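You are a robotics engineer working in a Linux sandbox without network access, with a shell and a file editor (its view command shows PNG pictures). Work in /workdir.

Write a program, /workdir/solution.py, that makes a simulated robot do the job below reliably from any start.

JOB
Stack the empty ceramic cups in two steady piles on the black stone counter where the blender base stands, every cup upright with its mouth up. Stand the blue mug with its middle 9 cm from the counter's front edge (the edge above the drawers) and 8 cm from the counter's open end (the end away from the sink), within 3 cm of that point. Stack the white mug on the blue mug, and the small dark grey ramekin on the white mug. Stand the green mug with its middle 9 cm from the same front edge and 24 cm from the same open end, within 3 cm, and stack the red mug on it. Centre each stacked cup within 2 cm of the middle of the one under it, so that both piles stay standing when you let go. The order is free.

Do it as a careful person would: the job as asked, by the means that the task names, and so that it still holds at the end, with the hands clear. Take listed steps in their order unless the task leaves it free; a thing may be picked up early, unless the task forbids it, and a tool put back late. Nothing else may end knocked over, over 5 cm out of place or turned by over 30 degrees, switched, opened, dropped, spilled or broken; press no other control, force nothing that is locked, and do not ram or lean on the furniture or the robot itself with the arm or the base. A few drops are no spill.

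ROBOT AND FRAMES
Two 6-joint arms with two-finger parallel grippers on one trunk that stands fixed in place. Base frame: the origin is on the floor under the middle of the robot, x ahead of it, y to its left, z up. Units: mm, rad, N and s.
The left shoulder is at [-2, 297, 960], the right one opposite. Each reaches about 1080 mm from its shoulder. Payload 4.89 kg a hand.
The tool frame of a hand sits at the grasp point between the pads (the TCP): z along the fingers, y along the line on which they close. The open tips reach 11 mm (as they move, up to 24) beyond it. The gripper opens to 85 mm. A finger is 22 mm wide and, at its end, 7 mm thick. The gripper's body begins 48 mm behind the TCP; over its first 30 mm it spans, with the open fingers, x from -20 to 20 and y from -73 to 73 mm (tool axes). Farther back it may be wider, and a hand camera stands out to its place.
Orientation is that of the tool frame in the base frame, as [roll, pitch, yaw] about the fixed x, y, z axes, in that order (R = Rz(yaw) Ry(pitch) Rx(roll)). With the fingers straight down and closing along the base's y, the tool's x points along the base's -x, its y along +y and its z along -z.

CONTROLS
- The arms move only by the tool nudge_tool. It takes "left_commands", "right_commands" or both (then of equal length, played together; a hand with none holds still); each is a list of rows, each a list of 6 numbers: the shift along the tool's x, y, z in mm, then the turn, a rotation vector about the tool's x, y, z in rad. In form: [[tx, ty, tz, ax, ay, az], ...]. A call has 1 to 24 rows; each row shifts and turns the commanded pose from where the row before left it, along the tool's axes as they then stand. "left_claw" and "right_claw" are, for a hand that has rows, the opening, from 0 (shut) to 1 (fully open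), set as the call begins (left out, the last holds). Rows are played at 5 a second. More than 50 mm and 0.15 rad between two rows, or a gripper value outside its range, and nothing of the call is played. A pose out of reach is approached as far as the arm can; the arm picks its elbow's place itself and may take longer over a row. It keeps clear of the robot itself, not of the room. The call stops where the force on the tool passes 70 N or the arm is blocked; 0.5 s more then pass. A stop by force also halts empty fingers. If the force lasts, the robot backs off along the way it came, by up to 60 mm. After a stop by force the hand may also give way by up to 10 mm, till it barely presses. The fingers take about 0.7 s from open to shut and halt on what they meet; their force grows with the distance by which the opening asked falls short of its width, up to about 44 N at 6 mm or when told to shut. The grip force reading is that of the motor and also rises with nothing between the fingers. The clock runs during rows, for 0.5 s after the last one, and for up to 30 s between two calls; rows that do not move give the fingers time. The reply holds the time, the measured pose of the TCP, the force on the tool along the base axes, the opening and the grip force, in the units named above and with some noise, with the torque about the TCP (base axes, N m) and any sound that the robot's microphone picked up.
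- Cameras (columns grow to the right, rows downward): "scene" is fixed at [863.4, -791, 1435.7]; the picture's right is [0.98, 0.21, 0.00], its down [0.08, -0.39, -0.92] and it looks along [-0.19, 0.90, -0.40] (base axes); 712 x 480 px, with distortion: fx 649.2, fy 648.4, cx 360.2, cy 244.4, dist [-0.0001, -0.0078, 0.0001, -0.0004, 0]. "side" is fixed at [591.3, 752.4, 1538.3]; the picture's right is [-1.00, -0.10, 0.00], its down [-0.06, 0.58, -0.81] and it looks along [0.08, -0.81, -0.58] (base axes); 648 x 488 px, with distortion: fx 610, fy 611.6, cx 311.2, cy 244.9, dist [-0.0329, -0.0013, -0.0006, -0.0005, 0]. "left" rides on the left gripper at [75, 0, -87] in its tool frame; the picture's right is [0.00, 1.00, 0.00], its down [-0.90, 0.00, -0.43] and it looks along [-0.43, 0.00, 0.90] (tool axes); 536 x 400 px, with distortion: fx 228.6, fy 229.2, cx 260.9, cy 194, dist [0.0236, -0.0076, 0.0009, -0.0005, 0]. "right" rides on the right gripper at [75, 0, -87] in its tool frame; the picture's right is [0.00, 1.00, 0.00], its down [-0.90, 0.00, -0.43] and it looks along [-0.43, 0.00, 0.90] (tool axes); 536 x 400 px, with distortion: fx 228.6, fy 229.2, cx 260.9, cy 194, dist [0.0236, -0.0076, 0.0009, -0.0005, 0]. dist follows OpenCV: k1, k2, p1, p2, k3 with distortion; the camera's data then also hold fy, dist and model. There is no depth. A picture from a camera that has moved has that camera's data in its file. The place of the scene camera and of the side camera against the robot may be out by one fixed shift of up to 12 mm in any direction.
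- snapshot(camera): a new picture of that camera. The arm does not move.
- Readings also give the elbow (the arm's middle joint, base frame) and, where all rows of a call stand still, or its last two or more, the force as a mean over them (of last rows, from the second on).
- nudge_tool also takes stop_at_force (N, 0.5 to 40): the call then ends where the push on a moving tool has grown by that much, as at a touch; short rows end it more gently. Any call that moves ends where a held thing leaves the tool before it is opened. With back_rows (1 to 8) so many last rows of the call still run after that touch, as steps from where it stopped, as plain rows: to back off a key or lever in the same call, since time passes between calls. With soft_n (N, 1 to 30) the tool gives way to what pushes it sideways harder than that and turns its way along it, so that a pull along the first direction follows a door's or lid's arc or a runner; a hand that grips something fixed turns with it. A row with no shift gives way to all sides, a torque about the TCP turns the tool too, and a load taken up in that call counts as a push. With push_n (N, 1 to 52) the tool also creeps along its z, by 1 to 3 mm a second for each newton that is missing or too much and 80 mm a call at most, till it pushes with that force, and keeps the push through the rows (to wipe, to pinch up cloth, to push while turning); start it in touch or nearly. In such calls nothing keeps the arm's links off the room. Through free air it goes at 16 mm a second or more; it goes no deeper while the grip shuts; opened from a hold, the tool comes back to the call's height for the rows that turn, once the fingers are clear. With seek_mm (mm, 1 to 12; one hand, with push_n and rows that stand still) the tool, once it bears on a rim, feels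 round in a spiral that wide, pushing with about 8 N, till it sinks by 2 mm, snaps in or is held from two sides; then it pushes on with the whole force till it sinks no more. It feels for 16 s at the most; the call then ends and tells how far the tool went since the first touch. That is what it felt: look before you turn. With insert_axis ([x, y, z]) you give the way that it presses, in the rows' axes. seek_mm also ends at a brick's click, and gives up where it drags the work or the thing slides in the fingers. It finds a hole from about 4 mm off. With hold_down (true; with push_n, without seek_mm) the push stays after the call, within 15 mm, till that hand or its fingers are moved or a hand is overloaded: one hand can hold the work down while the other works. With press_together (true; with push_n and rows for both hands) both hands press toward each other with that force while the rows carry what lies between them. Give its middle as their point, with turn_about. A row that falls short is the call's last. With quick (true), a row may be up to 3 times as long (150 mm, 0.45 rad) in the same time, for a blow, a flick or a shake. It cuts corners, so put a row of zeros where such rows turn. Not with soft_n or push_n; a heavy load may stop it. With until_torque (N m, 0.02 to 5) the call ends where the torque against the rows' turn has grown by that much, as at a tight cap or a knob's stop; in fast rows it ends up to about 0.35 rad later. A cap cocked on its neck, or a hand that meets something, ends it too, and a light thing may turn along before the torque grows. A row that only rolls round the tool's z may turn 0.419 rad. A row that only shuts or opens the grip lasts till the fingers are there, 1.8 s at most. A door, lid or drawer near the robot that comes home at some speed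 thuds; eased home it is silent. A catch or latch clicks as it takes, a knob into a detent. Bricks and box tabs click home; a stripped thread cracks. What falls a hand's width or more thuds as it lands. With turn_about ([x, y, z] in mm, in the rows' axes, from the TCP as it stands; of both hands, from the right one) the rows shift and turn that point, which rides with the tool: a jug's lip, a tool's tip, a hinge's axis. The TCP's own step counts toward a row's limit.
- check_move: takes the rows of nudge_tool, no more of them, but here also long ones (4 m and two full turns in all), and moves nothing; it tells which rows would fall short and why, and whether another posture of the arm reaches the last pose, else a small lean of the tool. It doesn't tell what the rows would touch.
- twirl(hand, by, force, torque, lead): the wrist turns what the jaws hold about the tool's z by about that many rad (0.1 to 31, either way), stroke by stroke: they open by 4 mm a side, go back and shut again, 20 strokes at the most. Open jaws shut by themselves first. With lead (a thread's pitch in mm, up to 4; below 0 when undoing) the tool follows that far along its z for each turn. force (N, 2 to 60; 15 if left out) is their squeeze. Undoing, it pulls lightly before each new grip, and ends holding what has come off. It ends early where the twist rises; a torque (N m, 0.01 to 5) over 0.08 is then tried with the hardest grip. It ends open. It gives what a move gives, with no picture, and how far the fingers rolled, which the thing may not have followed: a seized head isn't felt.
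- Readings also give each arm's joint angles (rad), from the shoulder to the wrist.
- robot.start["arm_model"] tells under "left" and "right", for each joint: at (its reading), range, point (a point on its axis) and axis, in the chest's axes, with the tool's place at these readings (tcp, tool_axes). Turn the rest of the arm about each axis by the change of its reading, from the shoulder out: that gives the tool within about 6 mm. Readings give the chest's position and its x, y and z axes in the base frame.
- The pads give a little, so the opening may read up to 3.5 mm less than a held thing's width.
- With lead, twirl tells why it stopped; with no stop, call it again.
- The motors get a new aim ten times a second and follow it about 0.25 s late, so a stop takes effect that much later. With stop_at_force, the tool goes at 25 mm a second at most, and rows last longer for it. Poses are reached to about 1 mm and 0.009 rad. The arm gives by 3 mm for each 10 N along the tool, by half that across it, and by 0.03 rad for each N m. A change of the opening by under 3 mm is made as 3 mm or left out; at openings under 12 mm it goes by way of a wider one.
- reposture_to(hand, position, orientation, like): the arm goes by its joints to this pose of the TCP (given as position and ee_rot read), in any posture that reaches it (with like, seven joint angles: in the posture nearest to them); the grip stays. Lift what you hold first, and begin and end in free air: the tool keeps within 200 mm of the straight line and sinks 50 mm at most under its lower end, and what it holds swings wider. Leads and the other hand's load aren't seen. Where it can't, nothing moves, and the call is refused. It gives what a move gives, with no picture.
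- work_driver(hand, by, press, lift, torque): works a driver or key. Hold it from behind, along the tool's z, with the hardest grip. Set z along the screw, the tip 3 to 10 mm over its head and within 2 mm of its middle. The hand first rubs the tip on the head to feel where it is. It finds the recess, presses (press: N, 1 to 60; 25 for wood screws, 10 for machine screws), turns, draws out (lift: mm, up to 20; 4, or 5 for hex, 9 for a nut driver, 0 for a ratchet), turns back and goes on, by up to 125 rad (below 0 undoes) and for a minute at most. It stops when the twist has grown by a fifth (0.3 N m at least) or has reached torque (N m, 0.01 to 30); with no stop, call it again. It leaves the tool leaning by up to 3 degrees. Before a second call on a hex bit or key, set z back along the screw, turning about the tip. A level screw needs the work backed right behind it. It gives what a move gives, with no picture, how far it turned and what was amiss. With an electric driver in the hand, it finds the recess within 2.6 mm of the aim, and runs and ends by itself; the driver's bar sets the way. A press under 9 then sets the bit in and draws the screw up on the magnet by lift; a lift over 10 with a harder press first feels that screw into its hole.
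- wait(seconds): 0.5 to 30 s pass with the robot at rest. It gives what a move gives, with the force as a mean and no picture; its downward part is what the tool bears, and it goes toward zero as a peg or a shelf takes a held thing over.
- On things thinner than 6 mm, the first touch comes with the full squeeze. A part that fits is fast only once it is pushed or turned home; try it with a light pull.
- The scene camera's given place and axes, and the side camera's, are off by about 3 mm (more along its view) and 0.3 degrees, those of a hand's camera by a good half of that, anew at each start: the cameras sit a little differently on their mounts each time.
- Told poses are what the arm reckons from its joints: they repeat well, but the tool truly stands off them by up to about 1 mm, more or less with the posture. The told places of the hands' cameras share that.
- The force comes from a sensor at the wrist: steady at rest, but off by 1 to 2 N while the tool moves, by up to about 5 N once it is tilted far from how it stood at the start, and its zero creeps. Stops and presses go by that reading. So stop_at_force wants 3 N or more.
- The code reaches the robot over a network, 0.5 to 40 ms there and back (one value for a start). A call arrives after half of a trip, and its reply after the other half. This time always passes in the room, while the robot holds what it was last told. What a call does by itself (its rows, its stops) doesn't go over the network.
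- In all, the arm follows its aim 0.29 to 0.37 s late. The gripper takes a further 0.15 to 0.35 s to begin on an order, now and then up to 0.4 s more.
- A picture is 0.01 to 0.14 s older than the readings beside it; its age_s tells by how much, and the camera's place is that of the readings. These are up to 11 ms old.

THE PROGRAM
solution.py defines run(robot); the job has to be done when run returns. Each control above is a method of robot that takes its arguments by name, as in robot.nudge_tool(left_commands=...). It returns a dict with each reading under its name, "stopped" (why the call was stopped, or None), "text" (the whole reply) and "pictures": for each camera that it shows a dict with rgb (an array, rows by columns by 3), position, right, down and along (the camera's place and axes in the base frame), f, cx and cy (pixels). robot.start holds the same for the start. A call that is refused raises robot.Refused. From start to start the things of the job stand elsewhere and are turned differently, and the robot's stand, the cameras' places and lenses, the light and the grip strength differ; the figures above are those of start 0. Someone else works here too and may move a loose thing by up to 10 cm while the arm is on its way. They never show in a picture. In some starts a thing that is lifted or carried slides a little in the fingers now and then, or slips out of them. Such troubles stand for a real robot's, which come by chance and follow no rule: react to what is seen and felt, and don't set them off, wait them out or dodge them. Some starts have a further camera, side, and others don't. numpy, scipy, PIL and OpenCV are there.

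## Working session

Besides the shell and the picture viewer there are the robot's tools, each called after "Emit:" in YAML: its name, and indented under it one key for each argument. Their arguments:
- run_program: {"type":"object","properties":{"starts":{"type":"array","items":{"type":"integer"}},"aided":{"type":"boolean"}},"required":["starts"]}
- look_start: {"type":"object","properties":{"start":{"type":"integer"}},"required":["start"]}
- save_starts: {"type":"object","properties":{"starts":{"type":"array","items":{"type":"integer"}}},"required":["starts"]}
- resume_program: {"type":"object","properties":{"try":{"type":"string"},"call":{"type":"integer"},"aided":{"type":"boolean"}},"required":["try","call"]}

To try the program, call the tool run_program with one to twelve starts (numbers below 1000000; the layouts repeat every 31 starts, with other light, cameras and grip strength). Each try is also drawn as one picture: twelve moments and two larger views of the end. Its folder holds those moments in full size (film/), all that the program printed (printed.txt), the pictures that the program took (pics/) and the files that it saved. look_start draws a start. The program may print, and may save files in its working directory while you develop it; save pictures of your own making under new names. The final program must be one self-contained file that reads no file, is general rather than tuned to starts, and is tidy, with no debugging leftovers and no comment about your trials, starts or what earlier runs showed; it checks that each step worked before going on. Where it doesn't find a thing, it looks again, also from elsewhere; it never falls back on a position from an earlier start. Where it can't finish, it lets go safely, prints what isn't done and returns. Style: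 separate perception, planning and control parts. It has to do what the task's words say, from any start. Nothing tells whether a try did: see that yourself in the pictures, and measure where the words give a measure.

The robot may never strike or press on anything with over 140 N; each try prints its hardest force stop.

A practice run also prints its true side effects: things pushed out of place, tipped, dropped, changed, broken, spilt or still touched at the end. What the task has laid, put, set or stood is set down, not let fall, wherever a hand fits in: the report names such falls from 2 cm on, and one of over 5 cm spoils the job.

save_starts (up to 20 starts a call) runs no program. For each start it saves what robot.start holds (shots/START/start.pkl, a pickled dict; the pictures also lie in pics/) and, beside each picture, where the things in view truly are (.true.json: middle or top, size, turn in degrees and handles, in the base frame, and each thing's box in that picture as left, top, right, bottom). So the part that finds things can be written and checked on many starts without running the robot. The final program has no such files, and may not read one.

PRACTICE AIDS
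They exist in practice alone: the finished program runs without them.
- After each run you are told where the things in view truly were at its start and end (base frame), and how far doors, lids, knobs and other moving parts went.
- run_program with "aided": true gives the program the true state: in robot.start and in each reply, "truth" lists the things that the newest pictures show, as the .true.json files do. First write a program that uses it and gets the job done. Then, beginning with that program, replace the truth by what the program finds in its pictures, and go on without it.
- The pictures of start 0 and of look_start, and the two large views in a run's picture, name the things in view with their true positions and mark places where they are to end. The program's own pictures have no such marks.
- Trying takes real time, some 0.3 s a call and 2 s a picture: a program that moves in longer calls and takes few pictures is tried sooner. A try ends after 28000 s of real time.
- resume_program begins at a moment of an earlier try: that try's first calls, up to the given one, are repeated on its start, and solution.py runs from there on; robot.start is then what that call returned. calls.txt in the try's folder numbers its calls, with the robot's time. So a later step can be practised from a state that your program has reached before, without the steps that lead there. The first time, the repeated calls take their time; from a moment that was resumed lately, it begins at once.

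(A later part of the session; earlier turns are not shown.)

```bash
cd /workdir && cat src/c_plan.py src/d_control.py
```

```text
# ======================================================================================
# Planning: what to move next, and the grasps, viewpoints and paths for it
# ======================================================================================

TIP_REACH = 22.0            # of nearly shut finger tips beyond the TCP
FINGER_HALF_WIDTH = 11.0
APPROACH_GAP = 50.0         # between the fingers while they go over a rim
HOVER = 75.0                # from a pinch up to the pose from which the hand looks at the cup
CARRY_HEIGHT = 22.0         # of a carried cup over what is under it
LEAST_GAP = 5.0             # to anything that is not to be touched
BEST_TILT = 0.33            # of the hand, for its camera to see a held cup's foot and the rim under it
STRAIGHT = np.radians(4.5)  # a cup that leans more is set down again,
UPRIGHT = np.radians(10)    # though not over and over as long as it leans less than this

CAMERA = np.array([75.0, 0.0, -87.0])           # in the tool frame
SIGHT = unit(np.array([-0.25, 0.0, 0.97]))      # a line of sight that passes well above the fingers in the picture

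# Spheres (x, y, z, radius) in the tool frame.
FINGER_SPHERES = np.array([(0, side * y, z, r) for side in (-1, 1) for y, z, r in ((30, 8, 13), (36, -18, 19))], float)
HAND_SPHERES = np.array([(0, -45, -58, 24), (0, 45, -58, 24), (0, 0, -82, 36), (0, 0, -120, 46), (0, 0, -165, 42),
                         (0, 0, -210, 44), (0, 0, -255, 50), (81, 0, -99, 24), (-46, 0, -110, 26)], float)


class ArmModel:
    """Closed-form posture of one arm, with its link lengths taken from the robot's own description."""

    def __init__(self, start, side):
        model = start["arm_model"][side]
        axes = np.array(start["chest axes"])
        base, shoulder, _, elbow, wrist1, wrist2, wrist3, tcp = \
            np.array(model["point"] + [model["tcp"]]) @ axes + start["chest position"]
        normal = np.array(model["axis"][1]) @ axes
        self.base = base
        self.shoulder_offset, self.forearm_offset, self.wrist_offset = (np.array([shoulder, elbow, wrist2]) - base) @ normal
        self.upper_arm = np.linalg.norm(np.cross(elbow - shoulder, normal))
        self.forearm = np.linalg.norm(wrist1 - elbow)
        self.wrist_link = abs((wrist3 - wrist2) @ (np.array(model["axis"][5]) @ axes))
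        self.tool_length = abs((tcp - wrist2) @ (np.array(model["axis"][6]) @ axes))
        self.twist_limit = model["range"][6][1]

    def azimuth(self, points):
        reach = points - self.base
        return bearing(reach) - np.arcsin(np.clip(self.wrist_offset / apart(points, self.base), -1, 1))

    def unwound(self, poses):
        """The same poses with the heading counted the way the wrist has to turn."""
        poses = np.array(poses, float)
        azimuth = self.azimuth(poses[..., :3] - self.tool_length * rotation(poses)[..., 2])
        poses[..., 3] = azimuth + wrap(poses[..., 3] - azimuth)
        return poses

    def posture(self, poses, turns):
        """For each pose: the reach left to spare (negative when out of reach) and spheres round the links."""
        tool = turns[:, :, 2]
        wrist3 = poses[:, :3] - self.tool_length * tool
        azimuth = self.azimuth(wrist3)
        ahead, normal = level(azimuth), level(azimuth + np.pi / 2)
        wrist2 = wrist3 - self.wrist_link * unit(np.cross(tool, normal))
        wrist1 = wrist2 + (self.forearm_offset - self.wrist_offset) * normal
        out, up = np.sum((wrist1 - self.base) * ahead, axis=1), wrist1[:, 2] - self.base[2]
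        span = np.hypot(out, up)
        cosine = (self.upper_arm ** 2 + span ** 2 - self.forearm ** 2) / (2 * self.upper_arm * span)
        rise = np.arctan2(up, out) + np.arccos(np.clip(cosine, -1, 1))
        elbow = (self.base + self.forearm_offset * normal
                 + self.upper_arm * (ahead * np.cos(rise)[:, None] + UP * np.sin(rise)[:, None]))
        spare = np.minimum(self.upper_arm + self.forearm - 6 - span, span - 230)
        spare = np.where(np.abs(poses[:, 3] - azimuth) < self.twist_limit - 0.25, spare, -100)
        outward = unit(wrist1 - wrist2)
        links = [((wrist2 + wrist3) / 2, 42), (wrist2, 48), (wrist2 + 62 * outward, 44), (wrist1 + 10 * outward, 50),
                 (elbow, 65), (elbow + (self.shoulder_offset - self.forearm_offset) * normal, 70)]
        links += [(wrist1 + share * (elbow - wrist1), 46) for share in (0.15, 0.3, 0.45, 0.6, 0.8)]
        return spare, np.stack([centre for centre, _ in links], axis=1), np.array([r for _, r in links], float)


def cup_discs(cup):
    """Upright discs (x, y, z, radius, half height) that together enclose a cup."""
    shape = cup.shape
    if shape is BLENDER:
        return [(*(cup.foot + UP * (low + high) / 2), radius, (high - low) / 2) for radius, low, high in BLENDER_DISCS]
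    middle = (cup.foot + cup.rim) / 2
    sine, cosine = np.sin(cup.lean), abs(np.cos(cup.lean))
    body = (*middle, shape.radius + shape.height / 2 * sine, shape.height / 2 * cosine + shape.radius * sine)
    handles = cup.handles if len(cup.handles) < 6 else cup.handles[::2]
    return [body] + [(*(middle + 3 * cup.axis + reach * handle), 11, 35)
                     for handle in handles for reach in (50, HANDLE_REACH - 10)]


class Obstacles:
    """Everything that the arm has to keep clear of, as upright prisms in the counter's frame."""

    def __init__(self, world, without=(), open_cup=None):
        self.counter = world.counter
        discs = [d for cup in world.cups.values() if cup.name not in without and cup.name != open_cup
                 for d in cup_discs(cup)]
        if open_cup:
            discs += cup_discs(world.cups[open_cup])[1:]
        self.prisms = [(np.mean(box, axis=1), np.ptp(box, axis=1) / 2, 0.0) for box in FURNITURE]
        self.prisms += [(self.counter.local(np.array(d[:3])), np.array([0, 0, d[4]]), d[3]) for d in discs]

    def distance(self, points, radius=0.0, half_height=0.0, above_counter=False):
        """Distance to the nearest obstacle from points, or from upright discs round them."""
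        local = self.counter.local(points)
        nearest = np.full(local.shape[:-1], np.inf)
        for centre, half, rounding in self.prisms[int(above_counter):]:
            gap = np.abs(local - centre) - half
            side = np.hypot(np.maximum(gap[..., 0], 0), np.maximum(gap[..., 1], 0))
            side += np.minimum(np.maximum(gap[..., 0], gap[..., 1]), 0) - rounding - radius
            top = gap[..., 2] - half_height
            outside = np.hypot(np.maximum(side, 0), np.maximum(top, 0))
            nearest = np.minimum(nearest, outside + np.minimum(np.maximum(side, top), 0))
        return nearest

    def clearance(self, arm, poses):
        """For each pose the least gap round the arm and the hand, negative where it is out of reach."""
        turns = rotation(poses)
        spare, links, radii = arm.posture(poses, turns)
        spheres = np.vstack([FINGER_SPHERES, HAND_SPHERES])
        hand = poses[:, None, :3] + np.einsum("nij,kj->nki", turns, spheres[:, :3])
        gaps = self.distance(np.concatenate([links, hand], axis=1)) - np.r_[radii, spheres[:, 3]]
        return np.where(spare >= 0, gaps.min(axis=1), spare - 100)

    def load_clearance(self, poses, held, like):
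        """The least gap round a held cup at poses that differ from `like` in place and heading only."""
        discs = np.array(cup_discs(from_tool(held, like)))
        turns = Rotation.from_euler("z", poses[:, 3:4] - like[3]).as_matrix()
        centres = poses[:, None, :3] + np.einsum("nij,kj->nki", turns, discs[:, :3] - like[:3])
        return self.distance(centres, discs[:, 3], discs[:, 4], above_counter=True).min(axis=1), centres[:, 0]


def crowding(gap, wanted=40.0):
    """A cost that grows as a gap falls short of the one wanted."""
    return np.maximum(0, 1 - gap / wanted) ** 2


def handle_cost(handle, wanted):
    """Handles in a pile should point about the same way."""
    if handle is None or wanted is None:
        return 0.0
    return 1.5 * np.maximum(0, np.abs(wrap(handle - wanted)) - 0.4) ** 2


def column_clearance(obstacles, arm, poses):
    """The least gap on the way straight up from each pose."""
    return np.min([obstacles.clearance(arm, raised(poses, by)) for by in (0, HOVER / 2, HOVER)], axis=0)


@dataclass(frozen=True)
class Pinch:
    """A way to take a cup by its wall, one finger inside and one outside."""
    side: str           # which arm
    heading: float
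    tilt: float
    flank: int          # to which side of the fingers the cup's middle lies

    def pose(self, cup):
        sine, cosine = np.sin(self.tilt), np.cos(self.tilt)
        depth = cup.shape.pinch_depth - TIP_REACH * cosine - FINGER_HALF_WIDTH * sine
        front = TIP_REACH * sine + FINGER_HALF_WIDTH * cosine
        back = depth * sine / cosine + FINGER_HALF_WIDTH / cosine
        inner = np.sqrt(cup.shape.mouth[0] ** 2 - ((front + back) / 2) ** 2)
        offset = (UP * depth + level(self.heading) * (front - back) / 2
                  + self.flank * level(self.heading + np.pi / 2) * (cup.shape.radius + inner) / 2)
        upright = np.r_[cup.rim - offset, self.heading, self.tilt, 0.0]
        if cup.lean < 0.02:
            return upright
        turn = swing(UP, cup.axis)
        return make_pose(cup.rim - turn @ offset, turn @ rotation(upright))


@dataclass
class Move:
    """A cup and where it is to go: on another cup, or on a point of the counter."""
    name: str
    onto: str = None
    spot: np.ndarray = None

    def seat(self, world):
        return self.spot if self.onto is None else world.cups[self.onto].rim

    def wanted_handle(self, world):
        """The bearing of the handle of the other mug in its pile, which the wrist then need not turn far for."""
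        partner = self.onto or next((upper for upper, lower in STACKED_ON.items() if lower == self.name), None)
        handle = world.cups[partner].handle if partner in world.cups else None
        return None if handle is None else bearing(handle)


def goal_move(world, name):
    return Move(name, spot=world.counter.point(*SPOTS[name])) if name in SPOTS else Move(name, onto=STACKED_ON[name])


def in_place(world, name, most_lean):
    """Whether a cup, and all that is under it, stands as the job asks, with room to spare."""
    if name not in world.cups or (name in STACKED_ON and not in_place(world, STACKED_ON[name], UPRIGHT)):
        return False
    cup, seat = world.cups[name], goal_move(world, name).seat(world)
    return apart(cup.foot, seat) < (18 if name in SPOTS else 12) and abs(cup.foot[2] - seat[2]) < 15 and cup.lean < most_lean


def free_spot(world, name, near):
    """An open spot on the counter, clear of the piles' places, at which a cup can wait."""
    spots = world.counter.point(*lattice(np.arange(70, 481, 15), np.arange(80, 321, 15)).T)
    gap = Obstacles(world, without=[name]).distance(spots + UP * 46, HANDLE_REACH, 46, above_counter=True)
    for spot in SPOTS.values():
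        gap = np.minimum(gap, apart(spots, world.counter.point(*spot)) - 2 * HANDLE_REACH + 30)
    return spots[np.argmin(crowding(gap, 50.0) + apart(spots, near) / 800)]


def move_aside(world, name):
    """The move that clears a cup away, or the topmost of those that stand on it."""
    while world.on_top_of(name):
        name = world.on_top_of(name)
    return Move(name, spot=free_spot(world, name, world.cups[name].foot))


def useful_moves(world, most_lean):
    """Moves that bring the job on, best first. `most_lean` gives for each cup the lean that it may keep."""
    open_cups = [name for name in ORDER if name in world.cups and not in_place(world, name, most_lean[name])]
    due = [name for name in open_cups if name in SPOTS or STACKED_ON[name] in world.cups.keys() - set(open_cups)]
    for name in due:
        move = goal_move(world, name)
        in_the_way = [other for other in open_cups if other != name
                      and np.linalg.norm(world.cups[other].foot - move.seat(world)) < 110]
        if world.on_top_of(name):
            yield move_aside(world, name)
        else:
            yield move_aside(world, in_the_way[0]) if in_the_way else move
    for name in due:
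        for other in sorted(open_cups, key=lambda other: apart(world.cups[other].foot, world.cups[name].foot))[:3]:
            move = move_aside(world, other)
            if apart(move.spot, world.cups[move.name].foot) > 40:
                yield move


def plan_pinches(world, arms, move):
    """Ways to pinch a cup from which it can be set down where it is to go, best first."""
    cup = world.cups[move.name]
    at_pick, at_place = Obstacles(world, open_cup=cup.name), Obstacles(world, without=[cup.name])
    placed, wanted_handle = cup.stood(move.seat(world)), move.wanted_handle(world)
    found = []
    for side, tilt, flank in product(arms, np.radians([12, 20, 28, 35, 42]), (-1, 1)):
        arm = arms[side]
        pinches = [Pinch(side, heading, tilt, flank) for heading in np.radians(np.arange(0, 360, 10))]
        picks, places = (arm.unwound([pinch.pose(at) for pinch in pinches]) for at in (cup, placed))
        pick_gap, place_gap = column_clearance(at_pick, arm, picks), column_clearance(at_place, arm, places)
        turn = places[None, :, 3] - picks[:, None, 3]
        onward = 0.15 * np.abs(turn) + np.where(place_gap > LEAST_GAP, 3 * crowding(place_gap), np.inf)
        if cup.handle is not None:
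            handle = bearing(cup.handle) + turn
            tip = placed.foot + 49 * UP + (HANDLE_REACH - 10) * level(handle)
            handle_gap = at_place.distance(tip, 11, 35, above_counter=True)
            onward += np.where(handle_gap > LEAST_GAP, 3 * crowding(handle_gap), np.inf)
            onward += handle_cost(handle, wanted_handle)
        twist = np.abs(picks[:, 3] - arm.azimuth(picks[:, :3]))
        cost = onward.min(axis=1) + 6 * crowding(pick_gap) + 8 * (tilt - BEST_TILT) ** 2 + 0.15 * twist
        found += [(c, pinch) for c, pinch, gap in zip(cost, pinches, pick_gap) if gap > LEAST_GAP and np.isfinite(c)]
    return [pinch for _, pinch in sorted(found, key=lambda way: way[0])]


def plan_looks(world, arms, aim, distance, earlier_eyes):
    """Poses from which a hand's camera sees a point, from another side than before: (arm, pose), best first."""
    trials = lattice(distance * np.array([0.8, 1.0, 1.2]), np.radians(np.arange(0, 360, 15)), np.radians([0, 15, 30]))
    poses = np.c_[np.zeros((len(trials), 3)), trials[:, 1:], np.zeros(len(trials))]
    sights = rotation(poses) @ SIGHT
    poses[:, :3] = aim - sights * trials[:, :1] - rotation(poses) @ CAMERA
    screens = Obstacles(world, without=[cup.name for cup in world.cups.values() if apart(cup.foot, aim) < 100])
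    line = aim - sights[:, None] * trials[:, :1, None] * np.linspace(0.15, 0.9, 12)[:, None]
    cost = 6 * crowding(screens.distance(line, above_counter=True).min(axis=1), 50.0) + trials[:, 0] / distance
    cost += 4 * (trials[:, 2] - BEST_TILT) ** 2
    for eye in earlier_eyes:
        cost += 3 * np.exp(-(np.linalg.norm(sights - unit(aim - eye), axis=1) / 0.45) ** 2)
    over_unseen = poses[:, 2] > COUNTER_Z + 60 + max([SHAPES[name].height for name in world.missing], default=0)
    found = []
    for side, arm in arms.items():
        reached = arm.unwound(poses)
        gap = Obstacles(world).clearance(arm, reached)
        total = cost + 4 * crowding(gap, 70.0) + 0.3 * np.abs(reached[:, 3] - arm.azimuth(reached[:, :3]))
        total += 0.5 * (np.sign(reached[:, 1]) != np.sign(arm.base[1]))
        found += [(total[i], side, reached[i]) for i in np.flatnonzero(over_unseen & (gap > 25))]
    return [(side, pose) for _, side, pose in sorted(found, key=lambda way: way[0])]


def least_seen_spot(world, views):
    """The part of the counter that the pictures so far have shown least of."""
    spots = world.counter.point(*lattice((400, 230, 70), (300, 490, 120)).T)
    spots = [spot for spot in spots if all(apart(cup.foot, spot) > 2 * cup.shape.radius - 40 for cup in world.cups.values())]

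    def showings(spot):
        return sum(share_in_view(view, Cup("ramekin", spot), world.others(None)) > 0.8
                   and np.linalg.norm(view.eye - spot) < SHARP_RANGE for view in views)

    return min(spots, key=showings)


def upright_pose(pose, held, foot, turn=0.0):
    """The pose, turned from the given one about the vertical, that holds the cup upright with its foot at a point."""
    tool = Rotation.from_euler("z", turn).as_matrix() @ swing(from_tool(held, pose).axis, UP) @ rotation(pose)
    return make_pose(foot - tool @ held.foot, tool)


def plan_set_down(world, arm, pose, held, move):
    """The pose in which the held cup stands where it is to go, or None."""
    obstacles = Obstacles(world)
    poses = arm.unwound([upright_pose(pose, held, move.seat(world), turn) for turn in np.radians(np.arange(0, 360, 5))])
    load_gap, _ = obstacles.load_clearance(raised(poses, CARRY_HEIGHT), held, poses[0])
    gap = np.minimum(column_clearance(obstacles, arm, poses), load_gap)
    cost = 0.15 * np.abs(poses[:, 3] - pose[3]) + 4 * crowding(gap)
    if held.handle is not None:
        cost += handle_cost(bearing(rotation(poses) @ held.handle), move.wanted_handle(world))
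    cost[gap < LEAST_GAP] = np.inf
    return poses[np.argmin(cost)] if np.isfinite(cost.min()) else None


def travel(poses):
    """Lengths of the steps between poses, with turns counted as the way that the wrist makes."""
    steps = np.diff(poses, axis=0)
    return np.hypot(np.linalg.norm(steps[:, :3], axis=1), 200 * np.linalg.norm(steps[:, 3:], axis=1))


def resample(poses, at):
    marks = np.r_[0, np.cumsum(travel(poses) + 1e-9)]
    return np.stack([np.interp(at * marks[-1], marks, column) for column in poses.T], axis=1)


class PathPlanner:
    """Cheapest way between two poses: short, clear of things, and with a load low and over the counter."""

    STEP = 30.0

    def __init__(self, obstacles, arm, start, goal, held=None):
        self.obstacles, self.arm, self.start, self.goal, self.held = obstacles, arm, start, goal, held
        gaps, _ = self.gaps(np.array([start, goal]))
        self.least = min(LEAST_GAP, gaps.min() - 2)

    def gaps(self, poses):
        gap = self.obstacles.clearance(self.arm, poses)
        if self.held is None:
            return gap, 0.0
        load_gap, middle = self.obstacles.load_clearance(poses, self.held, self.goal)
        local = self.obstacles.counter.local(middle)
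        height = local[:, 2] - COUNTER_Z - self.held.shape.height / 2
        over_edge = crowding(local[:, :2].min(axis=1), 70.0)
        return np.minimum(gap, load_gap), np.maximum(0, height - CARRY_HEIGHT) / 30 + 20 * over_edge

    def price(self, poses):
        gap, risk = self.gaps(poses)
        return np.where(gap >= self.least, 1 + 25 * crowding(gap) + risk, np.inf)

    def line_cost(self, a, b):
        ends = np.array([a, b])
        length = travel(ends)[0]
        return self.price(resample(ends, np.linspace(0, 1, int(length / 8) + 2))).mean() * (length + 1e-6)

    def search(self):
        """Dijkstra on a lattice of places, over which the orientation blends from the start's to the goal's."""
        ends = np.array([self.start, self.goal])
        low, high = ends[:, :3].min(axis=0) - [180, 180, 0], ends[:, :3].max(axis=0) + [181, 181, 181]
        places = np.stack(np.meshgrid(*map(np.arange, low, high, [self.STEP] * 3), indexing="ij"), axis=-1)
        index = np.arange(places[..., 0].size).reshape(places.shape[:3])
        places = places.reshape(-1, 3)
        from_start, from_goal = np.linalg.norm(places - ends[:, None, :3], axis=2)
        share = (from_start / (from_start + from_goal + 1e-9))[:, None]
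        poses = np.vstack([np.c_[places, (1 - share) * self.start[3:] + share * self.goal[3:]], ends])
        first, last = len(places), len(places) + 1
        pairs = [np.c_[np.full(12, end), np.argsort(distance)[:12]] for end, distance in ((first, from_start), (last, from_goal))]
        padded = np.pad(index, 1, constant_values=-1)
        for offset in list(np.ndindex(3, 3, 3))[:13]:
            neighbour = padded[tuple(slice(o, o + n) for o, n in zip(offset, index.shape))]
            pairs.append(np.c_[index[neighbour >= 0], neighbour[neighbour >= 0]])
        a, b = np.vstack(pairs).T
        price = self.price(poses)
        weight = (price[a] + price[b]) / 2 * (np.linalg.norm(poses[a, :3] - poses[b, :3], axis=1) + 1e-3)
        free = np.isfinite(weight)
        graph = sparse.coo_matrix((weight[free], (a[free], b[free])), shape=(len(poses),) * 2)
        cost, previous = dijkstra(graph.tocsr(), directed=False, indices=last, return_predecessors=True)
        if not np.isfinite(cost[first]):
            return None
        chain = [first]
        while chain[-1] != last:
            chain.append(previous[chain[-1]])
        return poses[chain]

    def plan(self):
        """The poses to go through, or None."""
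        ends = np.array([self.start, self.goal])
        if self.line_cost(*ends) < 1.5 * travel(ends)[0] + 30:
            return ends
        chain = self.search()
        if chain is None:
            return ends if np.isfinite(self.line_cost(*ends)) else None
        best = [(0.0, [0])]
        for j in range(1, len(chain)):
            options = [(cost + self.line_cost(chain[i], chain[j]) + 15, way + [j]) for i, (cost, way) in enumerate(best)]
            best.append(min(options))
        return chain[best[-1][1]] if np.isfinite(best[-1][0]) else None


# ======================================================================================
# Control: moving, feeling and looking with one hand
# ======================================================================================

FULL_OPENING = 85.0
WALL_OPENING = (2.5, 16.0)      # what the opening reads with a cup's wall between the fingers
MAX_ROWS = 24
FAST, CARRYING, CAREFUL, CREEPING = 32.0, 14.0, 5.0, 1.2        # mm a row


class Setback(Exception):
    """A step did not work out."""


class Hand:
    def __init__(self, robot, side):
        self.robot, self.side = robot, side
        self.arm = ArmModel(robot.start, side)
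        self.reply = robot.start
        self.held = None        # the cup in the fingers, in the tool frame

    def reading(self, name):
        return np.array(self.reply[f"{self.side}_{name}"], float)

    @property
    def pose(self):
        turn = Rotation.from_euler("xyz", self.reading("ee_rot")).as_matrix()
        return self.arm.unwound(make_pose(self.reading("position"), turn))

    @property
    def pinching(self):
        return WALL_OPENING[0] < self.reading("opening") < WALL_OPENING[1]

    @property
    def load(self):
        return from_tool(self.held, self.pose)

    def view(self):
        picture = self.robot.snapshot(camera=self.side)["pictures"][self.side]
        return View(picture, self.pose, float(self.reading("opening")))

    def play(self, poses, gap=None, **options):
        """Go through the poses, one a row. Returns why the robot stopped early, or None."""
        poses = np.vstack([self.pose, poses])
        turns = rotation(poses)
        shifts = np.einsum("nji,nj->ni", turns[:-1], np.diff(poses[:, :3], axis=0))
        twists = Rotation.from_matrix(np.einsum("nji,njk->nik", turns[:-1], turns[1:])).as_rotvec()
        options[f"{self.side}_commands"] = np.c_[shifts, twists].tolist()
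        if gap is not None:
            options[f"{self.side}_claw"] = gap / FULL_OPENING
        try:
            self.reply = self.robot.nudge_tool(**options)
        except self.robot.Refused as refusal:
            raise Setback(f"the {self.side} arm refused a move: {refusal}") from refusal
        return self.reply["stopped"]

    def glide(self, path, step, gap=None, **options):
        """Follow a path, easing in and out, and come to rest. Returns why it stopped early, or None."""
        path = np.vstack([self.pose, path])
        rows = int(travel(path).sum() / step * 1.25) + 1
        pace = np.minimum(np.minimum(np.arange(rows) + 1, rows - np.arange(rows)), max(1, rows / 6))
        poses = resample(path, np.r_[np.cumsum(pace) / pace.sum(), 1, 1])
        for part in np.array_split(poses, (len(poses) - 1) // MAX_ROWS + 1):
            stopped = self.play(part, gap, **options)
            if stopped:
                return stopped
        return None

    def follow(self, path, step, gap=None):
        """Follow a path on which nothing is to be met."""
        stopped = self.glide(path, step, gap)
        if stopped:
            raise Setback(f"the {self.side} arm was stopped: {stopped}")

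    def feel_towards(self, pose, step, force):
        """Go towards a pose as far as the first touch. Returns whether there was one."""
        return bool(self.glide([pose], step, stop_at_force=force))

    def set_gap(self, gap):
        """Open or shut the fingers and give them time."""
        self.play([self.pose] * 5, gap)
```

```bash
cd /workdir && cat src/e_job.py src/x_dev.py
```

```text
# ======================================================================================
# The job
# ======================================================================================

OUTWARD = {"left": 1, "right": -1}
MAX_ROUNDS = 24         # of moving a cup, good or bad
MAX_LOOKS = 6           # in one search
NEAR_LOOK, FAR_LOOK = 280.0, 380.0


def rest_pose(side):
    """Beside the trunk, out of the other arm's way."""
    return np.array([330.0, 430.0 * OUTWARD[side], 1230.0, 0.0, 0.0, 0.0])


class Job:
    def __init__(self, robot):
        self.hands = {side: Hand(robot, side) for side in OUTWARD}
        self.arms = {side: hand.arm for side, hand in self.hands.items()}
        self.world = None
        self.set_downs = dict.fromkeys(ORDER, 0)
        self.searches = dict.fromkeys(SHAPES, 0)

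    # ---- getting about

    def go(self, hand, pose, gap=None):
        """Take an empty hand to a pose. Returns whether there was a way."""
        path = PathPlanner(Obstacles(self.world), hand.arm, hand.pose, hand.arm.unwound(pose)).plan()
        if path is not None:
            hand.follow(path[1:], FAST, gap)
        return path is not None

    def rest(self, side):
        hand = self.hands[side]
        if travel(np.array([hand.pose, rest_pose(side)]))[0] > 20 and not self.go(hand, rest_pose(side)):
            raise Setback(f"the {side} arm finds no way back")

    def use(self, side):
        """The hand of that side, once the other one is out of its way."""
        for other in self.hands.keys() - {side}:
            self.rest(other)
        return self.hands[side]

    def rise(self, hand):
        """Draw an empty hand straight up, over the rims, as far as there is room."""
        poses = np.array([raised(hand.pose, by) for by in np.arange(0, HOVER + 1, 5)])
        room = np.cumprod(Obstacles(World(self.world.counter)).clearance(hand.arm, poses) > 0)
        hand.follow([poses[max(0, room.sum() - 1)]], CARRYING)

    # ---- looking

    def look(self, hand, wanted=()):
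        """Take a picture and bring the world up to date. Returns the view and the names of the things seen."""
        view, world = hand.view(), self.world
        if hand.held is not None:
            fit = fit_held(view, world.others(None), hand.held)
            if not (hand.pinching and fit.confirms):
                raise Setback(f"the {hand.held.name} cup is not seen in the fingers")
            hand.held = to_tool(fit.cup, view.pose)
            world = replace(world, cups={**world.cups, fit.cup.name: fit.cup})
        seen = {name for name in sorted(self.world.cups, key=lambda name: name not in wanted)
                if follow_up(view, world, name, name in wanted)}
        self.world.cups = {name: world.cups[name] for name in self.world.cups if name in world.cups}
        return view, seen

    def look_at(self, aim, distance, earlier, wanted=()):
        """Look at a point, from another side than in the earlier views, and add the new view to these."""
        for side, pose in plan_looks(self.world, self.arms, aim, distance, [view.eye for view in earlier])[:8]:
            hand = self.use(side)
            if self.go(hand, pose, FULL_OPENING):
                view, seen = self.look(hand, wanted)
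                discover(view, self.world)
                earlier.append(view)
                return seen
        raise Setback("no place to look from can be reached")

    def find_counter(self):
        """Find the counter's corner roughly from both sides of the trunk, then closely from over the counter."""
        for ahead, tilt in ((340, 0.15), (280, 0.0), (340, 0.4)):
            for side, hand in self.hands.items():
                hand.follow([[ahead, 230 * OUTWARD[side], 1260, -0.3 * OUTWARD[side], tilt, 0]], FAST, FULL_OPENING)
            rough = find_counter([hand.view() for hand in self.hands.values()])
            if rough is None:
                continue
            self.world = World(rough)
            hand = self.use("right")
            if self.go(hand, np.r_[rough.point(190, 110, 1210), bearing(rough.axes[1]), 0, 0]):
                view = hand.view()
                counter = find_counter([view], rough)
                if counter is not None and apart(counter.corner, rough.corner) < 40:
                    self.world = World(counter)
                    discover(view, self.world)
                    return view
            self.rest("right")
        self.world = None
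        raise Setback("the counter's corner is not found")

    def search(self, views):
        """Look round until the things, and the directions of the mugs' handles, are known."""
        world = self.world
        missing = [name for name in world.missing if self.searches[name] < 2]
        for name in missing:
            self.searches[name] += 1
        for turn in range(MAX_LOOKS):
            lost = [name for name in missing if name not in world.cups]
            vague = [cup for cup in world.cups.values() if cup.shape is MUG and cup.handle is None]
            if lost and lost[0] in world.last_seen and turn < 2:
                self.look_at(world.last_seen[lost[0]] * [1, 1, 0] + UP * (COUNTER_Z + 40), FAR_LOOK, views)
            elif lost:
                self.look_at(least_seen_spot(world, views) + UP * 40, FAR_LOOK, views)
            elif vague and turn < MAX_LOOKS - 2:
                self.look_at(vague[0].rim, NEAR_LOOK, views, [vague[0].name])
            else:
                break
        for name in world.cups:
            self.searches[name] = 0

    def inspect(self):
        """Look at the cups that are in place, from a second and third side if need be. Returns those not seen."""
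        unseen, views = {name for name in ORDER if in_place(self.world, name, UPRIGHT)}, []
        while unseen and len(views) < 3:
            aim = np.mean([self.world.cups[name].rim for name in unseen], axis=0) - UP * 30
            unseen = (unseen - self.look_at(aim, NEAR_LOOK, views)) & self.world.cups.keys()
        return unseen

    # ---- taking a cup

    def take(self, pinches, name):
        """Pinch a cup and lift it, looking on the way down whether it is still where it was."""
        for pinch in pinches[:10]:
            hand = self.use(pinch.side)
            if self.go(hand, raised(pinch.pose(self.world.cups[name]), HOVER), APPROACH_GAP):
                break
        else:
            raise Setback(f"there is no way to the {name} cup")
        self.close_in(hand, pinch, name, SHAPES[name].pinch_depth + 10)
        self.close_in(hand, pinch, name, 0.0)
        self.confirm(hand, name, 6.0)
        hand.set_gap(0.0)
        if not hand.pinching:
            hand.set_gap(APPROACH_GAP)
            raise Setback(f"the fingers did not close on the {name} cup's wall")
        hand.held = to_tool(self.world.cups.pop(name), hand.pose)
        hand.follow([raised(hand.pose, CARRY_HEIGHT + 2)], CAREFUL)
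        self.look(hand)
        return hand

    def confirm(self, hand, name, tolerance):
        before = self.world.cups[name].rim
        if name not in self.look(hand, [name])[1]:
            if name in self.world.cups:
                self.world.lose(name)
            raise Setback(f"the {name} cup is not where it was")
        if apart(self.world.cups[name].rim, before) > tolerance:
            raise Setback(f"the {name} cup has been moved")

    def close_in(self, hand, pinch, name, height):
        """Look at the cup, then bring the open fingers to a height over the pinch."""
        self.confirm(hand, name, 14.0)
        pose = hand.arm.unwound(pinch.pose(self.world.cups[name]))
        if column_clearance(Obstacles(self.world, open_cup=name), hand.arm, pose[None])[0] < 1:
            raise Setback(f"there is less room at the {name} cup than it seemed")
        if hand.feel_towards(raised(pose, height), CAREFUL, force=5.0):
            raise Setback(f"the fingers met something on their way to the {name} cup")

    # ---- carrying it and setting it down

    def carry(self, hand, move):
        """Bring the held cup over its seat, with a look at it and at the way before the last stretch."""
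        for last_stretch in (False, True):
            if move.onto is not None and move.onto not in self.world.cups:
                raise Setback(f"the {move.onto} cup has gone")
            pose = plan_set_down(self.world, hand.arm, hand.pose, hand.held, move)
            path = None if pose is None else \
                PathPlanner(Obstacles(self.world), hand.arm, hand.pose, raised(pose, CARRY_HEIGHT), hand.held).plan()
            if path is None:
                raise Setback(f"there is no way for the {move.name} cup")
            length = travel(path).sum()
            if last_stretch or length < 180:
                return hand.follow(path[1:], CARRYING)
            hand.follow(resample(path, np.linspace(0, 1 - 120 / length, 60)), CARRYING)
            self.look(hand)

    def seat_offset(self, hand, move):
        """Look at the held cup and at its seat. Returns how far its foot is from the seat."""
        if move.onto is None:
            self.look(hand)
        else:
            view, _ = self.look(hand)
            if move.onto not in self.world.cups:
                raise Setback(f"the {move.onto} cup has gone")
            others = self.world.others(move.onto) + [hand.load]
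            fit = fit_in_place(view, others, self.world.cups[move.onto])
            if not fit.confirms:
                raise Setback(f"the {move.onto} cup is not seen under the {move.name} cup")
            self.world.cups[move.onto] = fit.cup
        return hand.load.foot - move.seat(self.world)

    def steer(self, hand, move, height):
        """Hold the cup upright at a height over its seat, as closely as the arm's readings allow."""
        seat = move.seat(self.world)
        for _ in range(3):
            hand.follow([hand.arm.unwound(upright_pose(hand.pose, hand.held, seat + UP * height))], CAREFUL)
            if apart(hand.load.foot, seat) < 0.4 or move.onto is None:
                break

    def seat(self, hand, move):
        """Centre the held cup over its seat by sight and lower it until it stands there."""
        tolerance = 8.0 if move.onto is None else 1.3 if hand.held.shape is MUG else 2.5
        for attempt in range(4):
            for _ in range(3):
                offset = self.seat_offset(hand, move)
                if np.hypot(*offset[:2]) < 2 + tolerance and hand.load.lean < 0.05:
                    break
                self.steer(hand, move, CARRY_HEIGHT)
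            self.steer(hand, move, 5.0)
            touched = hand.feel_towards(raised(hand.pose, -18), CREEPING, force=4.0)
            offset = self.seat_offset(hand, move)
            if touched and np.hypot(*offset[:2]) < tolerance * (1 + attempt / 3) and offset[2] < 6:
                return
            hand.follow([raised(hand.pose, 16)], CAREFUL)
        raise Setback(f"the {move.name} cup does not settle on its seat")

    def put(self, hand, move):
        """Carry the held cup to its seat, set it down, let go and see how it stands."""
        self.carry(hand, move)
        self.seat(hand, move)
        cup = hand.load
        hand.set_gap(APPROACH_GAP)
        hand.held = None
        self.world.cups[cup.name] = cup.stood(np.r_[cup.foot[:2], move.seat(self.world)[2]])
        self.set_downs[cup.name] += move.onto is not None
        self.rise(hand)
        self.confirm(hand, cup.name, np.inf)

    # ---- the whole

    def recover(self):
        """After a setback: set down what is still held, and draw the hands up from among the cups."""
        for hand in self.hands.values():
            if hand.held is not None:
                self.get_rid_of_load(hand)
            if Obstacles(self.world).clearance(hand.arm, raised(hand.pose, -20)[None])[0] < 15 or hand.pose[2] < 1040:
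                self.rise(hand)

    def get_rid_of_load(self, hand):
        name = hand.held.name
        for _ in range(2):
            if hand.held is not None and hand.pinching:
                try:
                    self.put(hand, Move(name, spot=free_spot(self.world, name, hand.load.foot)))
                except Setback as setback:
                    print(f"Setback: {setback}.")
        if hand.held is not None:
            if hand.pinching:
                hand.feel_towards(raised(hand.pose, COUNTER_Z - 15 - hand.load.foot[2]), CAREFUL, force=4.0)
                hand.set_gap(APPROACH_GAP)
            self.world.last_seen[name], hand.held = hand.load.foot, None
            self.rise(hand)

    def next_move(self):
        """The next move and the pinches for it, or None where there is nothing left that can be done."""
        most_lean = {name: STRAIGHT if count < 3 and name in self.world.cups and not self.world.on_top_of(name) else UPRIGHT
                     for name, count in self.set_downs.items()}
        for move in useful_moves(self.world, most_lean):
            pinches = plan_pinches(self.world, self.arms, move)
            if pinches:
                return move, pinches
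        return None

    def work(self):
        """Move cups until a last look shows that no more is to be done. Returns the cups that it did not show."""
        views = [self.find_counter()]
        unseen = None
        for _ in range(MAX_ROUNDS):
            try:
                self.search(views)
                views = []
                plan = self.next_move()
                if plan is not None:
                    move, pinches = plan
                    unseen = None
                    self.put(self.take(pinches, move.name), move)
                elif unseen is None:
                    unseen = self.inspect()
                else:
                    break
            except Setback as setback:
                print(f"Setback: {setback}.")
                self.recover()
        return unseen or set()


def run(robot):
    job, unseen = Job(robot), set()
    try:
        unseen = job.work()
        for side in job.hands:
            job.rest(side)
    except Setback as setback:
        print(f"Stopping: {setback}.")
    undone = [name for name in ORDER if job.world is None or not in_place(job.world, name, UPRIGHT)]
    if undone:
        print("Not done: these cups are not in their places:", ", ".join(undone))
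    elif unseen:
        print("Both piles are built, but the last look did not show:", ", ".join(sorted(unseen)))
    else:
        print("Done: both piles stand.")


# ---- DEV ONLY
import pickle, time, functools
_log = open("log.txt", "w", buffering=1)
_state = dict(n=0, job=None)
np.set_printoptions(precision=1, suppress=True, linewidth=220)
def L(*a): print(*a, file=_log)
_print = print
def print(*a, **k):
    _print(*a, **k)
    if 'file' not in k: _print('>>>', *a, file=_log)
def _wrap(cls, name, before=None, after=None):
    f = getattr(cls, name)
    @functools.wraps(f)
    def g(*a, **k):
        if before: before(*a, **k)
        r = f(*a, **k)
        if after: after(r, *a, **k)
        return r
    setattr(cls, name, g)
def _uv(p):
    j = _state['job']
    return j.world.counter.local(p) if j and j.world else p
def _view(self):
    r = self.robot.snapshot(camera=self.side); p = r["pictures"][self.side]; _state['n'] += 1
    j = _state['job']
    W = j.world and dict(corner=j.world.counter.corner, along=j.world.counter.along, cups={n: (c.foot, c.axis, c.handles) for n, c in j.world.cups.items()})
    H = self.held and (self.held.name, self.held.foot, self.held.axis, self.held.handles)
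    pickle.dump((p, self.pose, r.get('truth', []), float(self.reading('opening')), W, H), open(f"v{_state['n']:03}.pkl", 'wb'))
    L(f"  view {_state['n']} {self.side} t={self.reply['time_s']} at {_uv(self.pose[:3])} {np.degrees(self.pose[3:])} open {self.reading('opening')} F {self.reading('force')}")
    return View(p, self.pose, float(self.reading("opening")))
Hand.view = _view
_wrap(Job, '__init__', after=lambda r, j, *a: _state.update(job=j))
_wrap(Hand, 'play', after=lambda r, h, *a, **k: r and L('   stopped:', r[:150], _uv(h.pose[:3]), 'F', h.reading('force'), 'open', h.reading('opening')))
for _n in ('take', 'carry', 'seat', 'search', 'inspect', 'recover', 'rest', 'rise', 'get_rid_of_load'):
    _wrap(Job, _n, before=lambda j, *a, _n=_n, **k: L(_n, *[x for x in a if isinstance(x, (str, Move))], a[0][0] if _n == 'take' else ''))
_wrap(Job, 'seat_offset', after=lambda r, j, h, m: L('   offset', r.round(2).tolist(), 'lean', round(np.degrees(h.load.lean), 1)))
_wrap(Job, 'steer', after=lambda r, j, h, m, z: L('   steered', (h.load.foot - m.seat(j.world)).round(2).tolist()))
_wrap(Job, 'put', after=lambda r, j, h, m: L('PUT', m.name, _uv(j.world.cups[m.name].foot), 'lean', round(np.degrees(j.world.cups[m.name].lean), 1)))
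def _logfit(name):
    f = globals()[name]
    def g(view, *a, **k):
        r = f(view, *a, **k); c = r.cup
        extra = f" moved {to_tool(c, view.pose).foot - a[1].foot}" if name == 'fit_held' else ''
        L(f"      {name[4:]:9}{c.name:8}{r.evidence:.2f} ({r.on_edges:.2f} {r.in_view:.2f} {r.glaze:.2f}) {'ok' if r.confirms else '--'} {_uv(c.foot)} lean {np.degrees(c.lean):.1f} h{len(c.handles)}{extra}")
        return r
    globals()[name] = g
for _n in ('fit_anywhere', 'fit_in_place', 'fit_stacked', 'fit_held'): _logfit(_n)
```

Emit:
run_program:
  starts: [0,1]

```text
start 0: the program ran to its end; ended at 297 s after 136 calls; force stops 0; side effects: none; picture: runs/006_start0/film.png
truly, at the start (base frame, mm): mug middle [784.0, -40.0, 960.0], turned -171.0 degrees; left counter top [721.0, 43.0, 914.0], turned -45.0 degrees; mug middle [726.0, -203.0, 960.0], turned 135.0 degrees; ramekin middle [739.0, 258.0, 932.0], turned -42.0 degrees; mug middle [967.0, -96.0, 960.0], turned 57.0 degrees; mug middle [914.0, 69.0, 960.0], turned 135.0 degrees; blender dial middle [566.0, 81.0, 977.0], turned to 0.0 degrees (shut 0.0, open 100.0); blender base middle [643.0, 120.0, 995.0], turned -63.0 degrees
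truly, at the end (base frame, mm): mug middle [485.0, 24.0, 960.0], turned 153.0 degrees; left counter top [721.0, 43.0, 914.0], turned -45.0 degrees; mug middle [489.0, 22.0, 1049.0], turned 135.0 degrees; ramekin middle [478.0, 10.0, 1113.0], turned -42.0 degrees; mug middle [605.0, -96.0, 960.0], turned 113.0 degrees; mug middle [602.0, -93.0, 1049.0], turned 132.0 degrees
truly, parts that move: blender dial turns from 0 (shut) to 100 (open) degrees: 0 at the start, 0 to 0 on the way, 0 at the end; faucet spout turns from -70 (shut) to 70 (open) degrees: -42 at the start, -42 to -42 on the way, -42 at the end; corner chest top drawer slides from 0 (shut) to 420 (open) mm: 0 at the start, 0 to 0 on the way, 0 at the end; corner chest second drawer slides from 0 (shut) to 420 (open) mm: 0 at the start, 0 to 0 on the way, 0 at the end; right gym ring turns from -40 (shut) to 40 (open) degrees: 0 at the start, 0 to 0 on the way, 0 at the end
Setback: the red cup has been moved.
Done: both piles stand.

start 1: the program ran to its end; ended at 365 s after 162 calls; force stops 2, the hardest at 70 N; side effects: mug tipped; blender was pushed out of place; blender cord was pushed out of place; picture: runs/006_start1/film.png
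truly, at the start (base frame, mm): mug middle [745.0, -16.0, 960.0], turned 135.0 degrees; left counter top [686.0, 78.0, 914.0], turned -45.0 degrees; mug middle [694.0, -153.0, 960.0], turned 135.0 degrees; ramekin middle [703.0, 318.0, 932.0], turned -113.0 degrees; mug middle [915.0, -53.0, 960.0], turned -11.0 degrees; mug middle [871.0, 82.0, 960.0], turned 135.0 degrees; blender dial middle [530.0, 116.0, 977.0], turned to 0.0 degrees (shut 0.0, open 100.0); blender base middle [608.0, 156.0, 995.0], turned -63.0 degrees
truly, at the end (base frame, mm): mug middle [455.0, 58.0, 960.0], turned 140.0 degrees; left counter top [686.0, 78.0, 914.0], turned -45.0 degrees; mug middle [458.0, 56.0, 1049.0], turned 127.0 degrees; ramekin middle [447.0, 45.0, 1113.0], turned -115.0 degrees; mug middle [1086.0, -137.0, 960.0], turned 37.0 degrees; mug middle [1059.0, -32.0, 951.0], turned -63.0 degrees
truly, parts that move: blender dial turns from 0 (shut) to 100 (open) degrees: 0 at the start, 0 to 0 on the way, 0 at the end; faucet spout turns from -70 (shut) to 70 (open) degrees: -42 at the start, -42 to -42 on the way, -42 at the end; corner chest top drawer slides from 0 (shut) to 420 (open) mm: 0 at the start, 0 to 0 on the way, 0 at the end; corner chest second drawer slides from 0 (shut) to 420 (open) mm: 0 at the start, 0 to 0 on the way, 0 at the end; right gym ring turns from -40 (shut) to 40 (open) degrees: 0 at the start, 0 to 0 on the way, 0 at the end
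Setback: the blue cup has been moved.
Setback: the left arm was stopped: stopped in row 17 (left hand): the force on the tool passed its limit at 70 N (the readings are from after the stop); the commanded pose is now the measured one.
Setback: the left arm was stopped: stopped in row 2 (left hand): the held thing left the tool; the commanded pose is now the measured one.
Setback: the left arm was stopped: stopped in row 14 (left hand): the force on the tool passed its limit at 70 N (the readings are from after the stop); the commanded pose is now the measured one.
Setback: the green cup is not where it was.
Setback: the left arm was stopped: stopped in row 6 (left hand): the held thing left the tool; the commanded pose is now the measured one.
Not done: these cups are not in their places: green, red
```

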